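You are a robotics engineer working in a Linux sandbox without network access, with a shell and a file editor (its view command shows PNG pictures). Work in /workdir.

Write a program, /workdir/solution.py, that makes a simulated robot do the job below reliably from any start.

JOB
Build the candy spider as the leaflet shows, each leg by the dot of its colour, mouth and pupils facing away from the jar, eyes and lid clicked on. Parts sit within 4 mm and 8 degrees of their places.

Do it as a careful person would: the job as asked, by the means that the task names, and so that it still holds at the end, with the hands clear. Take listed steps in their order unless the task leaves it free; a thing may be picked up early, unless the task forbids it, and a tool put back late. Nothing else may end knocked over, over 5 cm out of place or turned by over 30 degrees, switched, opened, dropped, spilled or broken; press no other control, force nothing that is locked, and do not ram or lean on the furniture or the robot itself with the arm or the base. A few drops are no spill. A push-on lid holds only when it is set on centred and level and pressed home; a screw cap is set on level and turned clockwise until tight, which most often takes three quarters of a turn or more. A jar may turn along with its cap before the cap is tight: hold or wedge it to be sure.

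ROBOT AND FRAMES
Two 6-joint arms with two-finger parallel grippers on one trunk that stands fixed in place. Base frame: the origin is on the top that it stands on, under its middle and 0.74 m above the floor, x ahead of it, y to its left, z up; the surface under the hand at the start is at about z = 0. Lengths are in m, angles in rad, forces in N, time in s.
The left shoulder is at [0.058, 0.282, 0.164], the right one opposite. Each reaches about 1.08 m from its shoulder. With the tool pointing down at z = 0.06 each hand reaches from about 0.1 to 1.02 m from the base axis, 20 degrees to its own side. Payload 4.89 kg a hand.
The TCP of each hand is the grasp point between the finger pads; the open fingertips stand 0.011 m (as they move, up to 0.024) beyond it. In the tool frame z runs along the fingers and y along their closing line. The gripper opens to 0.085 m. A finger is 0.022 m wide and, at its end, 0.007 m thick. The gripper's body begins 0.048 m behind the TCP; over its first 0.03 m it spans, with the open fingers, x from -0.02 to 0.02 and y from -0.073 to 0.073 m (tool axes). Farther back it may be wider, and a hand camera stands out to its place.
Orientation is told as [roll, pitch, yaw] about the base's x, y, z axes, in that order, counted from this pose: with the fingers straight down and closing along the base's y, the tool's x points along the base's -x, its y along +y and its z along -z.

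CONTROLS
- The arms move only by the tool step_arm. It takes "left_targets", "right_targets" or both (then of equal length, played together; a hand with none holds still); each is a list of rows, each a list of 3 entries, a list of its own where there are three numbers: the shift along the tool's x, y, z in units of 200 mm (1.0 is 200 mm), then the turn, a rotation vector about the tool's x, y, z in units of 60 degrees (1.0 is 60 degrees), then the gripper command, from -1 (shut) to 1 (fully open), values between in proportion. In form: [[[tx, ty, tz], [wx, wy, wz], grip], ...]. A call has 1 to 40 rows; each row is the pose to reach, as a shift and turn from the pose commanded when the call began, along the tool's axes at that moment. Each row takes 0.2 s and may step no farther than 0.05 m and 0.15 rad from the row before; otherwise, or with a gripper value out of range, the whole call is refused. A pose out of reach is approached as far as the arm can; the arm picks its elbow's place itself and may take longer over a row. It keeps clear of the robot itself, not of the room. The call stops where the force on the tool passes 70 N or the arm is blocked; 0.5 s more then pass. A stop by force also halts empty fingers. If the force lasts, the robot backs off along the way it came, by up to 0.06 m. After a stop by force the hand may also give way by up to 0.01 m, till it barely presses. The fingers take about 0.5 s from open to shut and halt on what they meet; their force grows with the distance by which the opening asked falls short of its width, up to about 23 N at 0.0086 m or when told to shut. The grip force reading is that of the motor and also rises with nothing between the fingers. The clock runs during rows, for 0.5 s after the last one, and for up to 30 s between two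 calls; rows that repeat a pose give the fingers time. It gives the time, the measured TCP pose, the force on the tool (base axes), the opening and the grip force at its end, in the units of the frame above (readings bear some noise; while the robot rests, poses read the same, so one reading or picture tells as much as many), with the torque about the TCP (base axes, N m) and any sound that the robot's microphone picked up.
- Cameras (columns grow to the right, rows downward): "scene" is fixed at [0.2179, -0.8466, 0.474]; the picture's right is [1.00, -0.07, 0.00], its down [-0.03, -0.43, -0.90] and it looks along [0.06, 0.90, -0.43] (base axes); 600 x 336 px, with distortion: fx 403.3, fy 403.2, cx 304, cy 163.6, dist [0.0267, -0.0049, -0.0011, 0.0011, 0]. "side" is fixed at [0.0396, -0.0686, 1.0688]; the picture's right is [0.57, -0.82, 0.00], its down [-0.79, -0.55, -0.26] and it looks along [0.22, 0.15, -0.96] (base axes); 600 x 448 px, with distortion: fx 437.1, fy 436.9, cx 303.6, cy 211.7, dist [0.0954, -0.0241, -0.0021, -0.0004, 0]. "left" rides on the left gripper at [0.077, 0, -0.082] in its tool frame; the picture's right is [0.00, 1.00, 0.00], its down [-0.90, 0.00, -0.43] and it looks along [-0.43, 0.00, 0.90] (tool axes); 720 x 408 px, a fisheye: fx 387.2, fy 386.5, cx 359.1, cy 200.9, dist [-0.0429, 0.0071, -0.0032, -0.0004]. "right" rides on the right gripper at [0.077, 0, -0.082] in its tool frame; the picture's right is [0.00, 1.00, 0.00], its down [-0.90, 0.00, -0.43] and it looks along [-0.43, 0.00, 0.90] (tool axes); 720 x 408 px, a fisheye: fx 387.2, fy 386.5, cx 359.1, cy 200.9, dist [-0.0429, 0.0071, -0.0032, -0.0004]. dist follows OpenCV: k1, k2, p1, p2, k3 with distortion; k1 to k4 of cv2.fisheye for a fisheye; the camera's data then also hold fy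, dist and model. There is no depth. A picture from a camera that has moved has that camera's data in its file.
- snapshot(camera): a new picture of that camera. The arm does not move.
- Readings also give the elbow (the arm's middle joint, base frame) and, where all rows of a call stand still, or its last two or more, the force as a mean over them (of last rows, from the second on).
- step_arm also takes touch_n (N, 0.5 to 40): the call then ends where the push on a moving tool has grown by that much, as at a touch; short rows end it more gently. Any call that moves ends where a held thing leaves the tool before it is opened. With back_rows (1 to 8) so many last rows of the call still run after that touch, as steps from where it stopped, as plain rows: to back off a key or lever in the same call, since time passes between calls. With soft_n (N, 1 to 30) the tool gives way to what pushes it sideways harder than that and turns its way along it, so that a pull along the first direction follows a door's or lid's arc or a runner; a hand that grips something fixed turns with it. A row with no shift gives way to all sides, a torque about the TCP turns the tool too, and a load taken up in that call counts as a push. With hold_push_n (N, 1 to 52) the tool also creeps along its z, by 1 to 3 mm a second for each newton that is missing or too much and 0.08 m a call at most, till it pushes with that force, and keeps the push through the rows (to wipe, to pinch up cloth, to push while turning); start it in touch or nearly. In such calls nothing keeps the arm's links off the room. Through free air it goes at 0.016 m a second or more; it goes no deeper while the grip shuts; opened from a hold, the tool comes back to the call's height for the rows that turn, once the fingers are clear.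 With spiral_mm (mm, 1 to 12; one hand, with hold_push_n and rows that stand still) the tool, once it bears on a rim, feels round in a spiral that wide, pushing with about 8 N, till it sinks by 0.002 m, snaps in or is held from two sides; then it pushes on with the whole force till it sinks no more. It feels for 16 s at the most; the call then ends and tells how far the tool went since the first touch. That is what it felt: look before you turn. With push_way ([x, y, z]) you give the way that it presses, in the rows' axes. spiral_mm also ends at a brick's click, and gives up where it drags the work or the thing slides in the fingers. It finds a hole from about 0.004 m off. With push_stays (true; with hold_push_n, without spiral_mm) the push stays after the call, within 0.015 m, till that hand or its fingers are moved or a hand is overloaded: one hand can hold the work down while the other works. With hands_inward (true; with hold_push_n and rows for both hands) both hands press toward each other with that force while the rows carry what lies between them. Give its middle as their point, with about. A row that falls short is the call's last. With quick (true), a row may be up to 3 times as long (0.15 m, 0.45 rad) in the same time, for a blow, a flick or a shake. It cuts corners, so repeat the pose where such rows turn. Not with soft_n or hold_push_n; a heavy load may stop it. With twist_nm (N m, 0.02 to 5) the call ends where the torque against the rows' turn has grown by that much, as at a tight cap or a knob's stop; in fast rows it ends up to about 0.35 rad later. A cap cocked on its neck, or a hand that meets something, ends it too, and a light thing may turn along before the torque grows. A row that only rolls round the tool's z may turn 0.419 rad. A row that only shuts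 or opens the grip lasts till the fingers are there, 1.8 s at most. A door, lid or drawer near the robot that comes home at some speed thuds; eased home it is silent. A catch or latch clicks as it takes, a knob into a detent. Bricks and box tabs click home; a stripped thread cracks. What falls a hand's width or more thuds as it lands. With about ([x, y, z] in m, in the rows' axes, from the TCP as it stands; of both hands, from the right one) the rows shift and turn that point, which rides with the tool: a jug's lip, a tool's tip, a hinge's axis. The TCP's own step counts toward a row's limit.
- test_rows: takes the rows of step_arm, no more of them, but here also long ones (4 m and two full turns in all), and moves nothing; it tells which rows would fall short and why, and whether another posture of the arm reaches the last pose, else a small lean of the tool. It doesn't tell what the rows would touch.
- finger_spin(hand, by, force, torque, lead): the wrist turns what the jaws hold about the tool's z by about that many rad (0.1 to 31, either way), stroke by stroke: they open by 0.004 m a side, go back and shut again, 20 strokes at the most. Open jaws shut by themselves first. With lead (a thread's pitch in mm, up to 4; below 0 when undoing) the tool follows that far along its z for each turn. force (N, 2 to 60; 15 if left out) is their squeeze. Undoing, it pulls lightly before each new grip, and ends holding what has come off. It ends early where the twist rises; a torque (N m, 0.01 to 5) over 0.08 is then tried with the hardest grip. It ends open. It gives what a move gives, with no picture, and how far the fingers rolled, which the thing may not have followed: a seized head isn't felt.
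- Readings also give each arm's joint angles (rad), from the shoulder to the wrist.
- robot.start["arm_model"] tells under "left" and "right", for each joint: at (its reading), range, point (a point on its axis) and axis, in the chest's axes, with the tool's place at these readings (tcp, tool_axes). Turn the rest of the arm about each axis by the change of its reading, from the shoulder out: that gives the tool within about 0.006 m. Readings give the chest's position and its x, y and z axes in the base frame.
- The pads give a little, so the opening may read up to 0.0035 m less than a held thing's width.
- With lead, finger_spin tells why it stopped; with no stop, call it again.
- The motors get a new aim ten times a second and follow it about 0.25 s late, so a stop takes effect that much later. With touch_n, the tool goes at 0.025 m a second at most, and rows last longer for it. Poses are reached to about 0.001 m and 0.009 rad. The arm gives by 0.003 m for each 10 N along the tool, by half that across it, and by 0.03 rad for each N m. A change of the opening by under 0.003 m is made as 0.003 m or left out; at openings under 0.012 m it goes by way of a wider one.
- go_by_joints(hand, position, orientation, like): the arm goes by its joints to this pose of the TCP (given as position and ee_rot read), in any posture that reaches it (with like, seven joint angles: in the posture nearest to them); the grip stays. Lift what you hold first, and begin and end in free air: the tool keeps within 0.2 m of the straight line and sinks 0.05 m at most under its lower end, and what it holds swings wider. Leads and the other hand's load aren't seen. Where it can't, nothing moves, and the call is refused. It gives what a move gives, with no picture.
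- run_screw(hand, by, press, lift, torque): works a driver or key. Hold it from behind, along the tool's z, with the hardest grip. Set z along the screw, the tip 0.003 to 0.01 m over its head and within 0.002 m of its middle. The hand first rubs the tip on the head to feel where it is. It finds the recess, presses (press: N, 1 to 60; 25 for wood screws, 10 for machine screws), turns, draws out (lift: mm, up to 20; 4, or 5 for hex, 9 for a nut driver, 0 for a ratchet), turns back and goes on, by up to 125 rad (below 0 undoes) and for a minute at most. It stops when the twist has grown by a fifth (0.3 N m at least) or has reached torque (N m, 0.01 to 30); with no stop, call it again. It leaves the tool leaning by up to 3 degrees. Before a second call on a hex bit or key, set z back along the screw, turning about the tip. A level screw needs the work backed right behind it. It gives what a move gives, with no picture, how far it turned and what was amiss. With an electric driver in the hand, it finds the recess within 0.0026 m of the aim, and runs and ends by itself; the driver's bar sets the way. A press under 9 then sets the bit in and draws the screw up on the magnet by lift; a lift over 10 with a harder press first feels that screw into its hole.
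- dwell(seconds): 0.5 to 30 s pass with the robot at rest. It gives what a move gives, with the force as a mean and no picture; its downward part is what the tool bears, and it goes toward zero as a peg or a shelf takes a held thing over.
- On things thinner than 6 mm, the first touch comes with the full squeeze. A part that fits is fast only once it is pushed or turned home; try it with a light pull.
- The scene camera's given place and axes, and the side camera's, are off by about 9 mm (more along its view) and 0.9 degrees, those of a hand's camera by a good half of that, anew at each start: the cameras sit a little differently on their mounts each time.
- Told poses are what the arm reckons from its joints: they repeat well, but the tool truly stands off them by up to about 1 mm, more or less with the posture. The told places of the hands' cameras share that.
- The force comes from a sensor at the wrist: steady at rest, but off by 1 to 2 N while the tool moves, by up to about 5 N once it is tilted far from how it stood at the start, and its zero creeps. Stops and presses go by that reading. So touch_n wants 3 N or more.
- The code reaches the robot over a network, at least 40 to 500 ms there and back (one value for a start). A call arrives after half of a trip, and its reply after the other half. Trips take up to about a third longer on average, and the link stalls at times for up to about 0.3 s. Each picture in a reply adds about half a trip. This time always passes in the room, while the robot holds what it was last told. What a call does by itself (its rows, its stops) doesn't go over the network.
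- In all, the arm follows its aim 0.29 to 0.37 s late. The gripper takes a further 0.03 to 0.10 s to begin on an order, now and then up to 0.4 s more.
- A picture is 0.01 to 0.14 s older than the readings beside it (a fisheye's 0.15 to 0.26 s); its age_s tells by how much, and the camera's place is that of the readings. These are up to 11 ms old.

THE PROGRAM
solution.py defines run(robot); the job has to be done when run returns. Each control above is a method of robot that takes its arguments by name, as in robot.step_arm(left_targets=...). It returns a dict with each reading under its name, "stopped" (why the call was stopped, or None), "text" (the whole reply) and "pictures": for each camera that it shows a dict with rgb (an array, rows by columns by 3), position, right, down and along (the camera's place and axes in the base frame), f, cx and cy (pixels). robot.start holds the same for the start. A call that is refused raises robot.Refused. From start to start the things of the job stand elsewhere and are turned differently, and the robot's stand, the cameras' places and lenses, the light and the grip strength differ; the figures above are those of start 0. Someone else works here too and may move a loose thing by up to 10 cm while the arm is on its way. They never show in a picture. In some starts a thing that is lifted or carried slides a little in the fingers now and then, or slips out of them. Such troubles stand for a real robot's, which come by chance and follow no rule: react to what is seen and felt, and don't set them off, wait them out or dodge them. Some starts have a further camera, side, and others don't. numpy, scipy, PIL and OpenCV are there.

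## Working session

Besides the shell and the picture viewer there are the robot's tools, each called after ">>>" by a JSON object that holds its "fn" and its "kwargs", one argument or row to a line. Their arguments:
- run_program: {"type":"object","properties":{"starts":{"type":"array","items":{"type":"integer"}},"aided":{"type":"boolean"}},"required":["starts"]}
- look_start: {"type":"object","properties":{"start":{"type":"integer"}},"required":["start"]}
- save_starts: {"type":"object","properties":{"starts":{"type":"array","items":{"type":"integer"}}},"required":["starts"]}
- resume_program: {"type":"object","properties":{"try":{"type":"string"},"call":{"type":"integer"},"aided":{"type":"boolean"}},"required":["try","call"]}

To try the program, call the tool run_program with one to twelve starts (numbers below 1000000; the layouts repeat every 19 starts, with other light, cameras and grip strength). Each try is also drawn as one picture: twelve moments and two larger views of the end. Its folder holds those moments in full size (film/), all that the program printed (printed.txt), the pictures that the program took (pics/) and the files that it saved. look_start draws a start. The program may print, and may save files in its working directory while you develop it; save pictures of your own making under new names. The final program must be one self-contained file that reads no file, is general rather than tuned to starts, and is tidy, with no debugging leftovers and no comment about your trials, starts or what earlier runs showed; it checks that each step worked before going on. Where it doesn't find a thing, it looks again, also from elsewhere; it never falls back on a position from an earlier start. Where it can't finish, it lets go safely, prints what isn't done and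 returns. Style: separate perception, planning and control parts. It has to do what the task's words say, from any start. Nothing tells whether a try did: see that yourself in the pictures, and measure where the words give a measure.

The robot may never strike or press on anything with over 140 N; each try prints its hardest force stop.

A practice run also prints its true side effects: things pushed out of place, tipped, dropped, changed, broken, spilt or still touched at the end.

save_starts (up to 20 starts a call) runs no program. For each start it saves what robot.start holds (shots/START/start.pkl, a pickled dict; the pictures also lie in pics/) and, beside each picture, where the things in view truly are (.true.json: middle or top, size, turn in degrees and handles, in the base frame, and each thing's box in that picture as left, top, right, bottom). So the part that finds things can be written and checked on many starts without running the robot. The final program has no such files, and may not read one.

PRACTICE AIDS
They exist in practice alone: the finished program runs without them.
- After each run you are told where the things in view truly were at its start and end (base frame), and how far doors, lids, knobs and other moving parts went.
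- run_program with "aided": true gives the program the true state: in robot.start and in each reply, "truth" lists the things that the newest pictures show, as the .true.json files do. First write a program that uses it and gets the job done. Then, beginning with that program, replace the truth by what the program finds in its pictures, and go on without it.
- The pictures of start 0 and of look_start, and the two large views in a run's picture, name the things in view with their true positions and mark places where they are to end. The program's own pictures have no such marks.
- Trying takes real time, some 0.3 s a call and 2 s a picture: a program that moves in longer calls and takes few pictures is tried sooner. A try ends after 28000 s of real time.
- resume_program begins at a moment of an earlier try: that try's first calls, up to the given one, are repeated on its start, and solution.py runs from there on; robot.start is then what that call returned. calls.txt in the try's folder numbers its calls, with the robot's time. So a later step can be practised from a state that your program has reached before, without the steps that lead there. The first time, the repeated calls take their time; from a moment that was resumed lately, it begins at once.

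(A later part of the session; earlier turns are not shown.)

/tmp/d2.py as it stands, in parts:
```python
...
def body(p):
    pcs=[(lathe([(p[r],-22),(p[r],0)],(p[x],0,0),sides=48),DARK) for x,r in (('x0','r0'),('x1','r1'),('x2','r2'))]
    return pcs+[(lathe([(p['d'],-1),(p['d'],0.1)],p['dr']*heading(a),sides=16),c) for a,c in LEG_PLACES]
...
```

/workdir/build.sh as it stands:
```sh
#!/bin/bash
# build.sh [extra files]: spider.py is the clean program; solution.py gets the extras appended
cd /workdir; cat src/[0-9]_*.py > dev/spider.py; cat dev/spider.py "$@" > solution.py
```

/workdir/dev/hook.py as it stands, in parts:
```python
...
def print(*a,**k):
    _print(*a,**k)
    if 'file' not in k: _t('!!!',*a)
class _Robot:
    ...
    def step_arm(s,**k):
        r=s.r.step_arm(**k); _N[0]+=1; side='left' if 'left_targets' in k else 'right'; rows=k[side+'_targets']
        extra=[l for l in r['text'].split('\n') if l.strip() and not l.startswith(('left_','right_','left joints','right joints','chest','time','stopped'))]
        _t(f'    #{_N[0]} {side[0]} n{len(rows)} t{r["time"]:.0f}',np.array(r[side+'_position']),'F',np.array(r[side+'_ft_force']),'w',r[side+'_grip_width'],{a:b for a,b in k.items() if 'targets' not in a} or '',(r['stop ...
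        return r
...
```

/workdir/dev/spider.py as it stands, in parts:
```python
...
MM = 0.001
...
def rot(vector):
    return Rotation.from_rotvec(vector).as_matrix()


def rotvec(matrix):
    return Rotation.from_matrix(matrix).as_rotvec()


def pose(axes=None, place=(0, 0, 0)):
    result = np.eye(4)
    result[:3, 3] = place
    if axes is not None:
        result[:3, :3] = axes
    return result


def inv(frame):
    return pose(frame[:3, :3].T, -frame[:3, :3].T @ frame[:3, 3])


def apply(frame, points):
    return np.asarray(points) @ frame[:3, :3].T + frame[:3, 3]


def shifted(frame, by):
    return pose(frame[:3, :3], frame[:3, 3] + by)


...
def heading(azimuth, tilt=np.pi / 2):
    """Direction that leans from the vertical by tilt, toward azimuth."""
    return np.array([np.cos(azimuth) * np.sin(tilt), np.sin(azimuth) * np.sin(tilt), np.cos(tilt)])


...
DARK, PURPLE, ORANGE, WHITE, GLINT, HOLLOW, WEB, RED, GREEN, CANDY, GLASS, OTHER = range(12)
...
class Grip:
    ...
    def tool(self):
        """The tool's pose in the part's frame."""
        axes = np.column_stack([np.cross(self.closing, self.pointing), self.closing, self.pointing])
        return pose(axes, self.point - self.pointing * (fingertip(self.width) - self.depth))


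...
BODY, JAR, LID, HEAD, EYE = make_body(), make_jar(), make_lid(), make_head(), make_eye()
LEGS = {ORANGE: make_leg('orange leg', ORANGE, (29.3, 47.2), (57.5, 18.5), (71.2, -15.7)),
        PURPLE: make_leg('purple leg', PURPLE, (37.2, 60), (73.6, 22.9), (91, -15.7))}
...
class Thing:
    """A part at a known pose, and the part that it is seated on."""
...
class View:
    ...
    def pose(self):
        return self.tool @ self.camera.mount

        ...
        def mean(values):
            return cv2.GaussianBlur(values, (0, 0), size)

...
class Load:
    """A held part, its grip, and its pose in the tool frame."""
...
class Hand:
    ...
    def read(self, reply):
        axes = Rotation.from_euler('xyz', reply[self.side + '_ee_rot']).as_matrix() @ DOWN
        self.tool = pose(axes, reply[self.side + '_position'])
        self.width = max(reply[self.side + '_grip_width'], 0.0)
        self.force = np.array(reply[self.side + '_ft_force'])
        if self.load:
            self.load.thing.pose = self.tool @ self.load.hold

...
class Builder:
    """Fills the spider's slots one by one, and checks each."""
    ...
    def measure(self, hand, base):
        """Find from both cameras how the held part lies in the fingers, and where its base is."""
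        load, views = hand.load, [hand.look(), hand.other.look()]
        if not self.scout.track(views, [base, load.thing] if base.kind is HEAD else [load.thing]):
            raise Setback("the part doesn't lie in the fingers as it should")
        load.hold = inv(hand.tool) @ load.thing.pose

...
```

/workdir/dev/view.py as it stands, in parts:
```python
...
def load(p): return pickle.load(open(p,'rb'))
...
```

```bash
cd /workdir && cut -c1-200 runs/016_start1/trace.txt | sed 's/  */ /g'
```

```text
 cmd [ 0. 0. 10.] pos [ 0.1 -0.2 10.1] err [ 0.1 -0.2 0.1] rot [0. 0. 0.] F [-0.4 -0.6 -0.2] [0.543, 0.061, 0.0, 2.124, 2.19, 1.576, 1.82]
 cmd [ 0.3 0. 10. ] pos [ 0.1 -0.2 10. ] err [-0.2 -0.2 0. ] rot [0. 0. 0.] F [-0.4 -0.5 -0.3] [0.543, 0.061, 0.0, 2.124, 2.192, 1.576, 1.82]
 cmd [ 0.6 0. 10. ] pos [1. 0.1 9.9] err [ 0.4 0.1 -0.1] rot [0. 0. 0.] F [-0.6 -0.5 -0.1] [0.543, 0.063, 0.0, 2.122, 2.192, 1.576, 1.819]
 cmd [ 0.9 0. 10. ] pos [1. 0.1 9.9] err [ 0.1 0.1 -0.1] rot [0. 0. 0.] F [-0.5 -0.6 -0.2] [0.543, 0.063, 0.0, 2.122, 2.192, 1.576, 1.819]
 cmd [ 1.2 0. 10. ] pos [1. 0.1 9.9] err [-0.2 0.1 -0.1] rot [0. 0. 0.] F [-0.7 -0.3 -0.3] [0.543, 0.063, 0.0, 2.122, 2.192, 1.576, 1.819]
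 cmd [ 1.5 0. 10. ] pos [1. 0.1 9.9] err [-0.5 0.1 -0.1] rot [0. 0. 0.] F [-0.6 -0.3 -0.1] [0.543, 0.063, 0.0, 2.122, 2.192, 1.576, 1.819]
 cmd [ 1.8 0. 10. ] pos [1.8 0.3 9.7] err [ 0. 0.3 -0.3] rot [0. 0. 0.] F [-0.8 -0.7 -0.3] [0.543, 0.066, 0.0, 2.121, 2.192, 1.576, 1.819]
 cmd [ 2.1 0. 10. ] pos [1.8 0.3 9.7] err [-0.3 0.3 -0.3] rot [0. 0. 0.] F [-0.9 -0.6 -0.4] [0.543, 0.066, 0.0, 2.121, 2.192, 1.576, 1.819]
 cmd [ 2.4 0. 10. ] pos [ 2.9 -0.2 9.5] err [ 0.5 -0.2 -0.5] rot [0. 0. 0.] F [-0.6 -0.5 -0.3] [0.541, 0.066, 0.0, 2.121, 2.192, 1.576, 1.817]
 cmd [ 2.7 0. 10. ] pos [ 2.8 -0.2 9.5] err [ 0.1 -0.2 -0.5] rot [0. 0. 0.] F [-0.6 -0.5 -0.3] [0.541, 0.066, 0.0, 2.121, 2.192, 1.576, 1.817]
 cmd [ 3. 0. 10.] pos [ 2.8 -0.2 9.5] err [-0.2 -0.2 -0.5] rot [0. 0. 0.] F [-0.8 -0.5 -0.4] [0.541, 0.066, 0.0, 2.121, 2.192, 1.576, 1.817]
 cmd [ 2.7 0. 10. ] pos [ 2.8 -0.2 9.5] err [ 0.1 -0.2 -0.5] rot [0. 0. 0.] F [-0.6 -0.8 -0.2] [0.541, 0.066, 0.0, 2.121, 2.192, 1.576, 1.817]
 cmd [ 2.4 0. 10. ] pos [ 2.8 -0.2 9.5] err [ 0.4 -0.2 -0.5] rot [0. 0. 0.] F [-0.8 -0.5 -0.4] [0.539, 0.066, 0.0, 2.121, 2.192, 1.576, 1.817]
 cmd [ 2.1 0. 10. ] pos [ 2.8 -0.2 9.5] err [ 0.7 -0.2 -0.5] rot [0. 0. 0.] F [-0.8 -0.6 -0.4] [0.541, 0.066, 0.0, 2.121, 2.192, 1.576, 1.817]
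 cmd [ 1.8 0. 10. ] pos [ 2.8 -0.2 9.5] err [ 1. -0.2 -0.5] rot [0. 0. 0.] F [-0.8 -0.6 -0.3] [0.541, 0.066, 0.0, 2.121, 2.192, 1.576, 1.817]
 cmd [ 1.5 0. 10. ] pos [ 1.5 -0.6 9.5] err [ 0. -0.6 -0.5] rot [0. 0. 0.] F [-0.6 -0.8 -0.2] [0.541, 0.065, 0.0, 2.122, 2.192, 1.576, 1.817]
 cmd [ 1.2 0. 10. ] pos [ 1.5 -0.6 9.5] err [ 0.3 -0.6 -0.5] rot [0. 0. 0.] F [-0.8 -0.6 -0.2] [0.541, 0.065, 0.0, 2.122, 2.192, 1.576, 1.817]
 cmd [ 0.9 0. 10. ] pos [ 1.5 -0.6 9.5] err [ 0.6 -0.6 -0.5] rot [0. 0. 0.] F [-0.5 -0.7 -0.3] [0.541, 0.065, 0.0, 2.122, 2.192, 1.576, 1.817]
 cmd [ 0.6 0. 10. ] pos [ 0.8 0.2 10.2] err [0.2 0.2 0.2] rot [0. 0. 0.] F [-0.5 -0.5 -0.2] [0.543, 0.063, 0.0, 2.122, 2.19, 1.576, 1.819]
 cmd [ 0.3 0. 10. ] pos [ 0.8 0.2 10.1] err [0.5 0.2 0.1] rot [0. 0. 0.] F [-0.4 -0.5 -0.3] [0.543, 0.063, 0.0, 2.122, 2.19, 1.576, 1.819]
 cmd [-0. 0. 10.] pos [-0.2 -0.3 10.1] err [-0.2 -0.3 0.1] rot [0. 0. 0.] F [-0.2 -0.7 -0.3] [0.543, 0.061, 0.0, 2.124, 2.192, 1.576, 1.82]

 cmd [-0. 0.3 10. ] pos [-0.2 -0.3 10.1] err [-0.2 -0.6 0.1] rot [0. 0. 0.] F [-0.2 -0.6 -0.4] [0.543, 0.061, 0.0, 2.124, 2.192, 1.576, 1.82]
 cmd [-0. 0.6 10. ] pos [-0.3 0.8 10.1] err [-0.3 0.2 0.1] rot [0. 0. 0.] F [ 0.1 -0.6 -0.4] [0.546, 0.063, 0.0, 2.122, 2.192, 1.576, 1.822]
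 cmd [-0. 0.9 10. ] pos [-0.3 0.8 10.1] err [-0.3 -0.1 0.1] rot [0. 0. 0.] F [-0.2 -0.9 -0.3] [0.546, 0.063, 0.0, 2.122, 2.192, 1.576, 1.822]
 cmd [-0. 1.2 10. ] pos [-0.3 0.8 10.1] err [-0.3 -0.4 0.1] rot [0. 0. 0.] F [-0.2 -0.7 -0.5] [0.546, 0.063, 0.0, 2.122, 2.192, 1.576, 1.822]
 cmd [-0. 1.5 10. ] pos [0.4 1.1 9.9] err [ 0.4 -0.4 -0.1] rot [0. 0. 0.] F [-0.3 -0.7 0. ] [0.545, 0.065, 0.0, 2.121, 2.192, 1.576, 1.82]
 cmd [-0. 1.8 10. ] pos [0.2 1.9 9.6] err [ 0.2 0.1 -0.4] rot [0. 0. 0.] F [-0.4 -0.6 -0.1] [0.546, 0.066, 0.0, 2.119, 2.192, 1.576, 1.824]
 cmd [-0. 2.1 10. ] pos [0.2 1.9 9.6] err [ 0.2 -0.2 -0.4] rot [0. 0. 0.] F [-0.3 -0.5 0. ] [0.546, 0.066, 0.0, 2.119, 2.192, 1.576, 1.824]
 cmd [-0. 2.4 10. ] pos [0.2 1.9 9.6] err [ 0.2 -0.5 -0.4] rot [0. 0. 0.] F [-0.4 -0.5 0. ] [0.546, 0.066, 0.0, 2.119, 2.192, 1.576, 1.824]
 cmd [-0. 2.7 10. ] pos [0. 2.9 9.8] err [ 0. 0.2 -0.2] rot [0. 0. 0.] F [-0.5 -0.7 0. ] [0.55, 0.068, 0.0, 2.119, 2.192, 1.576, 1.826]
 cmd [-0. 3. 10.] pos [0. 2.9 9.8] err [ 0. -0.1 -0.2] rot [0. 0. 0.] F [-0.7 -0.5 -0.1] [0.55, 0.068, 0.0, 2.119, 2.192, 1.576, 1.826]
 cmd [-0. 2.7 10. ] pos [0. 2.9 9.8] err [ 0. 0.2 -0.2] rot [0. 0. 0.] F [-0.6 -0.6 0. ] [0.55, 0.068, 0.0, 2.119, 2.192, 1.576, 1.826]
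 cmd [-0. 2.4 10. ] pos [0. 2.9 9.8] err [ 0. 0.5 -0.2] rot [0. 0. 0.] F [-0.6 -0.5 -0.1] [0.55, 0.068, 0.0, 2.119, 2.192, 1.576, 1.826]
 cmd [-0. 2.1 10. ] pos [0.3 1.8 9.6] err [ 0.3 -0.3 -0.4] rot [0. 0. 0.] F [-0.2 -0.8 -0.1] [0.546, 0.066, 0.0, 2.121, 2.192, 1.576, 1.824]
 cmd [-0. 1.8 10. ] pos [0.3 1.8 9.6] err [ 0.3 -0. -0.4] rot [0. 0. 0.] F [-0.4 -0.6 -0.2] [0.546, 0.066, 0.0, 2.121, 2.192, 1.576, 1.824]
 cmd [-0. 1.5 10. ] pos [0.3 1.8 9.6] err [ 0.3 0.3 -0.4] rot [0. 0. 0.] F [-0.3 -0.5 -0.2] [0.546, 0.066, 0.0, 2.121, 2.192, 1.576, 1.824]
 cmd [-0. 1.2 10. ] pos [ 0.4 1.3 10.2] err [0.4 0.1 0.2] rot [0. 0. 0.] F [-0.4 -0.5 -0.1] [0.546, 0.065, 0.0, 2.121, 2.19, 1.576, 1.822]
 cmd [-0. 0.9 10. ] pos [ 0.4 1.4 10.2] err [0.4 0.5 0.2] rot [0. 0. 0.] F [-0.6 -0.4 0. ] [0.546, 0.065, 0.0, 2.121, 2.19, 1.576, 1.822]
 cmd [-0. 0.6 10. ] pos [ 0.6 0.2 10.2] err [ 0.6 -0.4 0.2] rot [0. 0. 0.] F [-0.4 0. 0. ] [0.543, 0.063, 0.0, 2.122, 2.19, 1.576, 1.82]
 cmd [-0. 0.3 10. ] pos [ 0.6 0.2 10.2] err [ 0.6 -0.1 0.2] rot [0. 0. 0.] F [-0.4 -0.2 0.3] [0.543, 0.063, 0.0, 2.122, 2.19, 1.576, 1.82]
 cmd [-0. -0. 10.] pos [-0.2 0.1 10.1] err [-0.2 0.1 0.1] rot [0. 0. 0.] F [-0.2 -0.4 0.2] [0.545, 0.061, 0.0, 2.124, 2.192, 1.576, 1.82]

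 cmd [-0. -0. 10.3] pos [-0.2 0. 10. ] err [-0.2 0. -0.3] rot [0. 0. 0.] F [-0.1 -0.3 0.4] [0.545, 0.061, 0.0, 2.124, 2.192, 1.576, 1.82]
 cmd [-0. -0. 10.6] pos [-0.3 0. 11.2] err [-0.3 0. 0.6] rot [0. 0. 0.] F [-0.3 -0.4 0.5] [0.545, 0.059, 0.0, 2.122, 2.189, 1.576, 1.82]
 cmd [-0. -0. 10.9] pos [-0.3 0. 11.2] err [-0.3 0. 0.3] rot [0. 0. 0.] F [-0.1 -0.6 0.2] [0.545, 0.059, 0.0, 2.122, 2.189, 1.576, 1.82]
 cmd [-0. -0. 11.2] pos [-0.3 0. 11.2] err [-0.3 0. -0. ] rot [0. 0. 0.] F [-0.1 -0.6 0.5] [0.545, 0.059, 0.0, 2.122, 2.189, 1.576, 1.82]
 cmd [-0. -0. 11.5] pos [-0.4 0. 12. ] err [-0.4 0. 0.5] rot [0. 0. 0.] F [-0.2 -0.5 0.3] [0.545, 0.058, 0.0, 2.121, 2.185, 1.576, 1.82]
 cmd [-0. -0. 11.8] pos [-0.4 0. 12. ] err [-0.4 0. 0.2] rot [0. 0. 0.] F [-0.3 -0.5 0.1] [0.545, 0.058, 0.0, 2.121, 2.185, 1.576, 1.82]
 cmd [-0. -0. 12.1] pos [-0.4 0. 12. ] err [-0.4 0. -0.1] rot [0. 0. 0.] F [-0.2 -0.5 0.2] [0.545, 0.058, 0.0, 2.121, 2.187, 1.576, 1.82]
 cmd [-0. -0. 12.4] pos [-0.4 0. 12. ] err [-0.4 0. -0.4] rot [0. 0. 0.] F [-0.1 -0.6 0.2] [0.545, 0.058, 0.0, 2.121, 2.185, 1.576, 1.82]
 cmd [-0. -0. 12.7] pos [-0.4 0. 12.8] err [-0.4 0. 0.1] rot [0. 0. 0.] F [-0.1 -0.5 0.2] [0.545, 0.056, 0.0, 2.121, 2.183, 1.576, 1.82]
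 cmd [-0. -0. 13.] pos [-0.5 0. 12.8] err [-0.5 0. -0.2] rot [0. 0. 0.] F [-0.3 -0.8 0.2] [0.545, 0.056, 0.0, 2.121, 2.183, 1.576, 1.82]
 cmd [-0. -0. 12.7] pos [-0.5 0. 12.8] err [-0.5 0. 0.1] rot [0. 0. 0.] F [-0.2 -0.4 -0.1] [0.545, 0.058, 0.0, 2.121, 2.183, 1.576, 1.82]
 cmd [-0. -0. 12.4] pos [-0.4 0. 12.8] err [-0.4 0. 0.4] rot [0. 0. 0.] F [-0.3 -0.6 0.1] [0.545, 0.056, 0.0, 2.121, 2.183, 1.576, 1.82]
 cmd [-0. -0. 12.1] pos [-0.4 0. 12.8] err [-0.4 0. 0.7] rot [0. 0. 0.] F [-0.1 -0.5 0.1] [0.545, 0.056, 0.0, 2.121, 2.183, 1.576, 1.82]
 cmd [-0. -0. 11.8] pos [-0.5 -0.1 11.7] err [-0.5 -0.1 -0.1] rot [0. 0. 0.] F [-0.4 -0.6 0.2] [0.545, 0.059, 0.0, 2.122, 2.187, 1.576, 1.82]
 cmd [-0. -0. 11.5] pos [-0.5 -0.1 11.7] err [-0.5 -0.1 0.2] rot [0. 0. 0.] F [-0.3 -0.9 0.2] [0.545, 0.058, 0.0, 2.122, 2.187, 1.576, 1.82]
 cmd [-0. -0. 11.2] pos [-0.5 -0.1 11.7] err [-0.5 -0.1 0.5] rot [0. 0. 0.] F [-0.4 -0.9 0.1] [0.545, 0.058, 0.0, 2.122, 2.187, 1.576, 1.82]
 cmd [-0. -0. 10.9] pos [-0.4 0. 10.6] err [-0.4 0. -0.3] rot [0. 0. 0.] F [-0.3 -0.6 0. ] [0.545, 0.059, 0.0, 2.124, 2.19, 1.576, 1.82]
 cmd [-0. -0. 10.6] pos [-0.4 0. 10.7] err [-0.4 0. 0.1] rot [0. 0. 0.] F [-0.5 -0.5 0.2] [0.545, 0.059, 0.0, 2.124, 2.19, 1.576, 1.82]
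 cmd [-0. -0. 10.3] pos [-0.4 0. 10.7] err [-0.4 0. 0.4] rot [0. 0. 0.] F [-0.4 -0.5 0. ] [0.545, 0.059, 0.0, 2.124, 2.19, 1.576, 1.82]
 cmd [-0. -0. 10.] pos [-0.4 0. 10.7] err [-0.4 0. 0.7] rot [0. 0. 0.] F [-0.4 -0.4 0.1] [0.545, 0.059, 0.0, 2.124, 2.19, 1.576, 1.82]

up cmd [-0. -0. 15.] pos [-0.6 -0.1 14.7] err [-0.6 -0.1 -0.3] rot [0. 0. 0.] F [-0.5 -0.5 0.2] [0.545, 0.054, 0.0, 2.117, 2.178, 1.576, 1.82]
up cmd [-0. -0. 20.] pos [ 0.5 0.3 19.9] err [ 0.5 0.3 -0.1] rot [0. 0. 0.] F [-0.6 -0.5 -0.2] [0.543, 0.047, 0.0, 2.108, 2.161, 1.576, 1.82]
up cmd [-0. -0. 25.] pos [-0.1 0.1 24.7] err [-0.1 0.1 -0.3] rot [0. 0. 0.] F [-0.7 -0.7 -0.1] [0.545, 0.038, 0.0, 2.103, 2.149, 1.576, 1.82]
up cmd [-0. -0. 30.] pos [-0.2 -0.1 30.4] err [-0.2 -0.1 0.4] rot [0. 0. 0.] F [-0.7 -0.4 0.2] [0.545, 0.03, 0.0, 2.094, 2.131, 1.576, 1.82]
down cmd [-0. -0. 25.] pos [-0.1 -0.2 25.6] err [-0.1 -0.2 0.6] rot [0. 0. 0.] F [-0.3 -0.7 0.7] [0.545, 0.038, 0.0, 2.101, 2.145, 1.576, 1.82]
down cmd [-0. -0. 20.] pos [ 0. -0.1 20.3] err [ 0. -0.1 0.3] rot [0. 0. 0.] F [-0.3 -0.5 0.3] [0.545, 0.045, 0.0, 2.108, 2.161, 1.576, 1.82]
down cmd [-0. -0. 15.] pos [ 0. 0.1 15.4] err [0. 0.1 0.4] rot [0. 0. 0.] F [-0.5 -0.8 0.8] [0.545, 0.052, 0.0, 2.115, 2.176, 1.576, 1.82]
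down cmd [-0. -0. 10.] pos [-0.3 0. 10.5] err [-0.3 0. 0.5] rot [0. 0. 0.] F [-0.3 -0.6 0.6] [0.545, 0.061, 0.0, 2.122, 2.19, 1.576, 1.82]
up cmd [-0. -0. 15.] pos [-0.2 0.1 15.3] err [-0.2 0.1 0.3] rot [0. 0. 0.] F [-0.4 -0.4 -0.2] [0.545, 0.052, 0.0, 2.117, 2.176, 1.576, 1.82]
up cmd [-0. -0. 20.] pos [-0.2 0. 20. ] err [-0.2 0. 0. ] rot [0. 0. 0.] F [-0.5 -0.6 0. ] [0.545, 0.045, 0.0, 2.11, 2.162, 1.576, 1.82]
up cmd [-0. -0. 25.] pos [ 0. 0. 25.] err [0. 0. 0.] rot [0. 0. 0.] F [-0.4 -0.5 -0.1] [0.545, 0.038, 0.0, 2.103, 2.147, 1.576, 1.82]
up cmd [-0. -0. 30.] pos [-0.4 -0.3 30.2] err [-0.4 -0.3 0.2] rot [0. 0. 0.] F [-0.5 -0.8 -0.1] [0.545, 0.03, 0.0, 2.094, 2.131, 1.576, 1.82]
down cmd [-0. -0. 25.] pos [-0.3 0.1 25.5] err [-0.3 0.1 0.5] rot [0. 0. 0.] F [-0.1 -0.8 0.8] [0.545, 0.038, 0.0, 2.101, 2.147, 1.576, 1.82]
down cmd [-0. -0. 20.] pos [-0.2 -0.1 20.5] err [-0.2 -0.1 0.5] rot [0. 0. 0.] F [-0.6 -0.6 0.3] [0.545, 0.045, 0.0, 2.108, 2.161, 1.576, 1.82]
down cmd [-0. -0. 15.] pos [-0.4 -0.1 15. ] err [-0.4 -0.1 0. ] rot [0. 0. 0.] F [-0.4 -1. 0.5] [0.545, 0.054, 0.0, 2.117, 2.178, 1.576, 1.82]
down cmd [-0. -0. 10.] pos [-0.5 -0.2 10. ] err [-0.5 -0.2 0. ] rot [0. 0. 0.] F [-0.5 -0.8 0.4] [0.545, 0.061, 0.0, 2.124, 2.192, 1.576, 1.82]
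up cmd [-0. -0. 15.] pos [ 0. -0.1 15.6] err [ 0. -0.1 0.6] rot [0. 0. 0.] F [-0.3 -0.7 -0.1] [0.545, 0.052, 0.0, 2.117, 2.176, 1.576, 1.82]
up cmd [-0. -0. 20.] pos [-0.5 -0.1 20.1] err [-0.5 -0.1 0.1] rot [0. 0. 0.] F [-0.2 -1.1 0. ] [0.545, 0.045, 0.0, 2.11, 2.162, 1.576, 1.82]
up cmd [-0. -0. 25.] pos [-0.1 0. 25.5] err [-0.1 0. 0.5] rot [0. 0. 0.] F [-0.1 -0.8 -0.2] [0.545, 0.038, 0.0, 2.101, 2.147, 1.576, 1.82]
up cmd [-0. -0. 30.] pos [-0.4 -0.1 30.1] err [-0.4 -0.1 0.1] rot [0. 0. 0.] F [-0.4 -0.9 0.1] [0.545, 0.031, 0.0, 2.094, 2.133, 1.576, 1.82]
down cmd [-0. -0. 25.] pos [ 0. 0.1 25.2] err [0. 0.1 0.2] rot [0. 0. 0.] F [-0.4 -0.5 0.2] [0.545, 0.038, 0.0, 2.103, 2.147, 1.576, 1.82]
down cmd [-0. -0. 20.] pos [-0.4 0. 20.1] err [-0.4 0. 0.1] rot [0. 0. 0.] F [-0.3 -0.3 0.5] [0.545, 0.045, 0.0, 2.11, 2.162, 1.576, 1.82]
down cmd [-0. -0. 15.] pos [-0.1 0.2 14.7] err [-0.1 0.2 -0.3] rot [0. 0. 0.] F [-0.3 -0.9 0.1] [0.545, 0.054, 0.0, 2.117, 2.176, 1.576, 1.82]
down cmd [-0. -0. 10.] pos [ 0. -0.1 10. ] err [ 0. -0.1 0. ] rot [0. 0. 0.] F [-0.2 -0.6 0.8] [0.545, 0.061, 0.0, 2.124, 2.192, 1.576, 1.82]

up cmd [-0. -0. 20.] pos [-0.2 0. 19.8] err [-0.2 0. -0.2] rot [0. 0. 0.] F [-0.5 -0.6 0.2] [0.545, 0.047, 0.0, 2.11, 2.162, 1.576, 1.82]
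down cmd [ 0.3 -0. 10. ] pos [-0.2 0. 10.1] err [-0.5 0. 0.1] rot [0. 0. 0.] F [-0.4 -1.1 0.5] [0.545, 0.061, 0.0, 2.124, 2.19, 1.576, 1.82]
up cmd [ 0.3 -0. 20. ] pos [ 0.4 0.3 19.9] err [ 0.1 0.3 -0.1] rot [0. 0. 0.] F [-0.5 -0.5 0.4] [0.543, 0.047, 0.0, 2.108, 2.162, 1.576, 1.82]
down cmd [ 0.6 -0. 10. ] pos [ 0.4 0.3 10.1] err [-0.2 0.3 0.1] rot [0. 0. 0.] F [-0.5 -1. 0.7] [0.543, 0.063, 0.0, 2.122, 2.192, 1.576, 1.82]
up cmd [ 0.6 -0. 20. ] pos [ 0.6 0.1 20.4] err [0. 0.1 0.4] rot [0. 0. 0.] F [ 0.1 -0.5 0. ] [0.543, 0.047, 0.0, 2.108, 2.161, 1.576, 1.82]
down cmd [ 0.9 -0. 10. ] pos [ 0.4 0.1 10.1] err [-0.5 0.1 0.1] rot [0. 0. 0.] F [-0.5 -0.8 0.5] [0.543, 0.063, 0.0, 2.122, 2.19, 1.576, 1.82]
up cmd [ 0.9 -0. 20. ] pos [ 0.6 0.1 19.7] err [-0.3 0.1 -0.3] rot [0. 0. 0.] F [-0.3 -0.8 -0.1] [0.543, 0.047, 0.0, 2.108, 2.162, 1.576, 1.82]
down cmd [ 1.2 -0. 10. ] pos [ 1.1 0.4 10. ] err [-0.1 0.4 0. ] rot [0. 0. 0.] F [-0.6 -0.7 0.3] [0.543, 0.065, 0.0, 2.121, 2.19, 1.576, 1.819]
up cmd [ 1.2 -0. 20. ] pos [ 1.2 0.5 20.1] err [0. 0.5 0.1] rot [0. 0. 0.] F [-0.3 -1.1 0.2] [0.543, 0.049, 0.0, 2.107, 2.162, 1.576, 1.819]
down cmd [ 1.5 -0. 10. ] pos [ 1.3 0.4 10. ] err [-0.2 0.4 0. ] rot [0. 0. 0.] F [-0.2 -1. 0.7] [0.543, 0.065, 0.0, 2.121, 2.19, 1.576, 1.819]
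up cmd [ 1.5 -0. 20. ] pos [ 1.3 0.5 19.9] err [-0.2 0.5 -0.1] rot [0. 0. 0.] F [-0.7 -1.1 0.1] [0.543, 0.049, 0.0, 2.105, 2.161, 1.576, 1.819]
down cmd [ 1.8 -0. 10. ] pos [ 1.2 0.8 10.2] err [-0.6 0.8 0.2] rot [0. 0. 0.] F [-0.4 -1. 0.6] [0.543, 0.065, 0.0, 2.119, 2.19, 1.576, 1.819]

up cmd [ 1.8 -0. 20. ] pos [ 1.5 0.8 20.2] err [-0.3 0.8 0.2] rot [0. 0. 0.] F [-0.1 -1.1 -0.2] [0.543, 0.049, 0.0, 2.105, 2.161, 1.576, 1.819]
down cmd [ 1.8 0.3 10. ] pos [ 1.6 0.7 10.2] err [-0.2 0.4 0.2] rot [0. 0. 0.] F [-0.2 -0.7 0.3] [0.543, 0.065, 0.0, 2.119, 2.19, 1.576, 1.819]
up cmd [ 1.8 0.3 20. ] pos [ 1.9 0.7 20.3] err [0.1 0.4 0.3] rot [0. 0. 0.] F [-0.2 -0.5 0. ] [0.543, 0.051, 0.0, 2.105, 2.161, 1.576, 1.819]
down cmd [ 1.8 0.6 10. ] pos [ 1.8 1. 10.4] err [0. 0.4 0.4] rot [0. 0. 0.] F [ 0.2 -1.2 0.6] [0.543, 0.066, 0.0, 2.119, 2.19, 1.576, 1.819]
up cmd [ 1.8 0.6 20. ] pos [ 2.1 1.1 20.3] err [0.3 0.5 0.3] rot [0. 0. 0.] F [-0.1 -1.5 0. ] [0.543, 0.051, 0.0, 2.103, 2.161, 1.576, 1.819]
down cmd [ 1.8 0.9 10. ] pos [ 2.1 1. 10.5] err [0.3 0.1 0.5] rot [0. 0. 0.] F [-0.3 -0.7 0.5] [0.543, 0.066, 0.0, 2.117, 2.19, 1.576, 1.819]
up cmd [ 1.8 0.9 20. ] pos [ 2.1 1.1 20.1] err [0.3 0.2 0.1] rot [0. 0. 0.] F [-0.1 -1.4 0.2] [0.543, 0.052, 0.0, 2.103, 2.161, 1.576, 1.819]
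down cmd [ 1.8 1.2 10. ] pos [ 1.3 1.5 10.3] err [-0.5 0.3 0.3] rot [0. 0. 0.] F [ 0. -0.9 0.6] [0.545, 0.066, 0.0, 2.117, 2.19, 1.576, 1.822]
up cmd [ 1.8 1.2 20. ] pos [ 1.5 1.5 20.1] err [-0.3 0.3 0.1] rot [0. 0. 0.] F [-0.1 -0.4 0.3] [0.545, 0.051, 0.0, 2.103, 2.161, 1.576, 1.82]
down cmd [ 1.8 1.5 10. ] pos [ 1.8 1.7 10.3] err [0. 0.2 0.3] rot [0. 0. 0.] F [-0.2 -1.1 0.4] [0.545, 0.066, 0.0, 2.117, 2.19, 1.576, 1.82]
up cmd [ 1.8 1.5 20. ] pos [ 2.1 1.9 20.1] err [0.3 0.4 0.1] rot [0. 0. 0.] F [-0.5 -0.9 0. ] [0.545, 0.052, 0.0, 2.103, 2.161, 1.576, 1.82]
down cmd [ 1.8 1.8 10. ] pos [ 2. 2. 10.1] err [0.2 0.2 0.1] rot [0. 0. 0.] F [-0.1 -1. 0.5] [0.545, 0.068, 0.0, 2.117, 2.19, 1.576, 1.82]
```

```bash
cd /workdir && cat > dev/exp3.py <<'EOF'

import pickle,glob
def run(robot):
    np.set_printoptions(linewidth=200,suppress=True,precision=2)
    f=open('trace.txt','w')
    def P(*a): print(*a,file=f,flush=True)
    L=pickle.load(open('/workdir/runs/015_start1/log.pkl','rb'))
    b=Builder(robot); left,right=b.hands
    for h in b.hands: h.camera.__dict__.update([e for e in L if e.get('side')==h.side][-1]['camera'])
    c=[e for e in L if e.get('fn')=='register' and e['views'][0][0]==210][0]
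    b.scout.body=body=Thing(BODY,c['start']); b.scene.things.append(body); b.scene.board=shifted(body.pose,-Z*body.pose[2,3])
    jar=Thing(JAR,body.pose@pose(None,(0.078,0,-0.016)),body); b.scene.things+= [jar,Thing(LID,jar.pose@pose(None,(0,0,0.0665)),jar)]
    c=[e for e in L if e.get('fn')=='refit' and e['views'][0][0]==210][0]
    leg=Thing(LEGS[ORANGE],c['out']); b.scene.things.append(leg)
    right.load=Load(leg,LEGS[ORANGE].grips[0],inv(right.tool)@leg.pose); right.opening=0.0
    az=np.radians(-73); seat=pose(rot(Z*az),0.038*heading(az))
    aim=right.tool.copy(); hist=[]
    def move(place,n=2,tag='',**k):
        d=place-aim[:3,3]
        rows=[[(aim[:3,:3].T@d*(i+1)/n/0.2).tolist(),[0,0,0],-1] for i in range(n)]; rows+=rows[-1:]
        r=robot.step_arm(right_targets=rows,**k); right.read(r); aim[:3,3]=place
        if r['stopped']: P(r['stopped'])
        off=apply(inv(body.pose@seat)@leg.pose,-0.014*Z)*1000
        P(tag,'err',(right.tool-aim)[:3,3]*1000,'tip',off,'F',(body.pose@seat)[:3,:3].T@right.force,'T',np.array(r['right_torque']))
        return r
    def look(tag):
        b.measure(right,body); T=inv(body.pose@seat)@leg.pose
        P(tag,'LOOK tip',apply(T,-0.014*Z)*1000,'rot',np.degrees(rotvec(T[:3,:3])),'hold',right.load.hold[:3,3]*1000,'body',body.pose[:3,3]*1000,np.degrees(np.arctan2(body.pose[1,0],body.pose[0,0])).round(2))
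    def target(u,v,z): return right.tool[:3,3]+apply(body.pose@seat,np.array([u,v,z])*MM)-apply(leg.pose,-0.014*Z)
    look('start')
    for i in range(4):
        move(target(0,0,4+4*(i%2)),tag='cal'); hist.append((right.tool-aim)[:3,3])
    aim[:3,3]+=np.mean(hist,0)
    for u,v in ((0,0),(-0.6,0),(0.6,0),(-1.2,0),(0,0.7),(0,-0.7),(-1.8,0),(1.2,0)):
        P('=====',u,v); move(target(u,v,3),tag='hover'); look('hover'); move(target(u,v,2),tag='hover'); f0=right.force[2]; base=target(u,v,0)
        for z in (0,-1,-2,-3,-5,-8,-11,-13,-14,-15):
            move(base+Z*z*MM,tag=f'z{z}')
            if right.force[2]-f0>4: break
        look('down'); move(base+Z*5*MM,4,tag='up')
    r=move(target(4,0,3),tag='rim'); r=move(target(4,0,-6),4,tag='rim',touch_n=3); P(r['text']); aim[:3,3]=right.tool[:3,3]
    for i in range(4): move(target(0,0,4+4*(i%2)),tag='after')
EOF
./build.sh dev/exp3.py
```

```text
(no output)
```

>>> {"fn": "resume_program", "kwargs": {
  "try": "015_start1",
  "call": 208,
  "aided": true
}}

```text
start 1: the program ran to its end; ended at 637 s after 141 calls; force stops 0; side effects: spider short is still touched; picture: runs/017_start1/film.png
truly, at the start (base frame, m): spider body middle [0.368, -0.01, 0.017], turned -90.0 degrees; long spider leg middle [0.264, 0.22, 0.051], turned 90.0 degrees; short spider leg middle [0.264, -0.23, 0.044], turned -90.0 degrees; short spider leg middle [0.324, -0.23, 0.044], turned -90.0 degrees; long spider leg middle [0.324, 0.22, 0.051], turned 90.0 degrees; long spider leg middle [0.384, 0.22, 0.051], turned 90.0 degrees; short spider leg middle [0.384, -0.23, 0.044], turned -90.0 degrees; short spider leg middle [0.444, -0.23, 0.044], turned -90.0 degrees; long spider leg middle [0.444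, 0.22, 0.051], turned 90.0 degrees; spider head middle [0.222, 0.32, 0.04], turned 91.0 degrees; globe jar middle [0.514, -0.291, 0.044], turned 14.0 degrees; googly eye middle [0.39, 0.412, 0.017], turned 73.0 degrees; googly eye middle [0.531, 0.327, 0.017], turned 179.0 degrees; cobweb lid middle [0.338, -0.415, 0.014], turned 50.0 degrees; candy spider leaflet middle [0.644, -0.01, 0.133], turned -90.0 degrees; spider board middle [0.374, -0.01, 0.014], turned -90.0 degrees
truly, at the end (base frame, m): spider body middle [0.369, -0.014, 0.017], turned -89.0 degrees; long spider leg middle [0.264, 0.22, 0.051], turned 90.0 degrees; short spider leg middle [0.264, -0.23, 0.044], turned -90.0 degrees; short spider leg middle [0.377, -0.086, 0.068], turned -73.0 degrees; long spider leg middle [0.324, 0.22, 0.051], turned 90.0 degrees; long spider leg middle [0.384, 0.22, 0.051], turned 90.0 degrees; short spider leg middle [0.384, -0.231, 0.044], turned -90.0 degrees; short spider leg middle [0.444, -0.231, 0.044], turned -90.0 degrees; long spider leg middle [0.444, 0.22, 0.051], turned 90.0 degrees; spider head middle [0.222, 0.32, 0.04], turned 91.0 degrees; globe jar middle [0.432, -0.012, 0.05], turned -141.0 degrees; googly eye middle [0.39, 0.412, 0.017], turned 73.0 degrees; googly eye middle [0.531, 0.327, 0.017], turned 179.0 degrees; cobweb lid middle [0.432, -0.012, 0.086], turned 17.0 degrees; spider board middle [0.374, -0.01, 0.014], turned -90.0 degrees; candy spider leaflet middle [0.644, -0.01, 0.133], turned -90.0 degrees
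```

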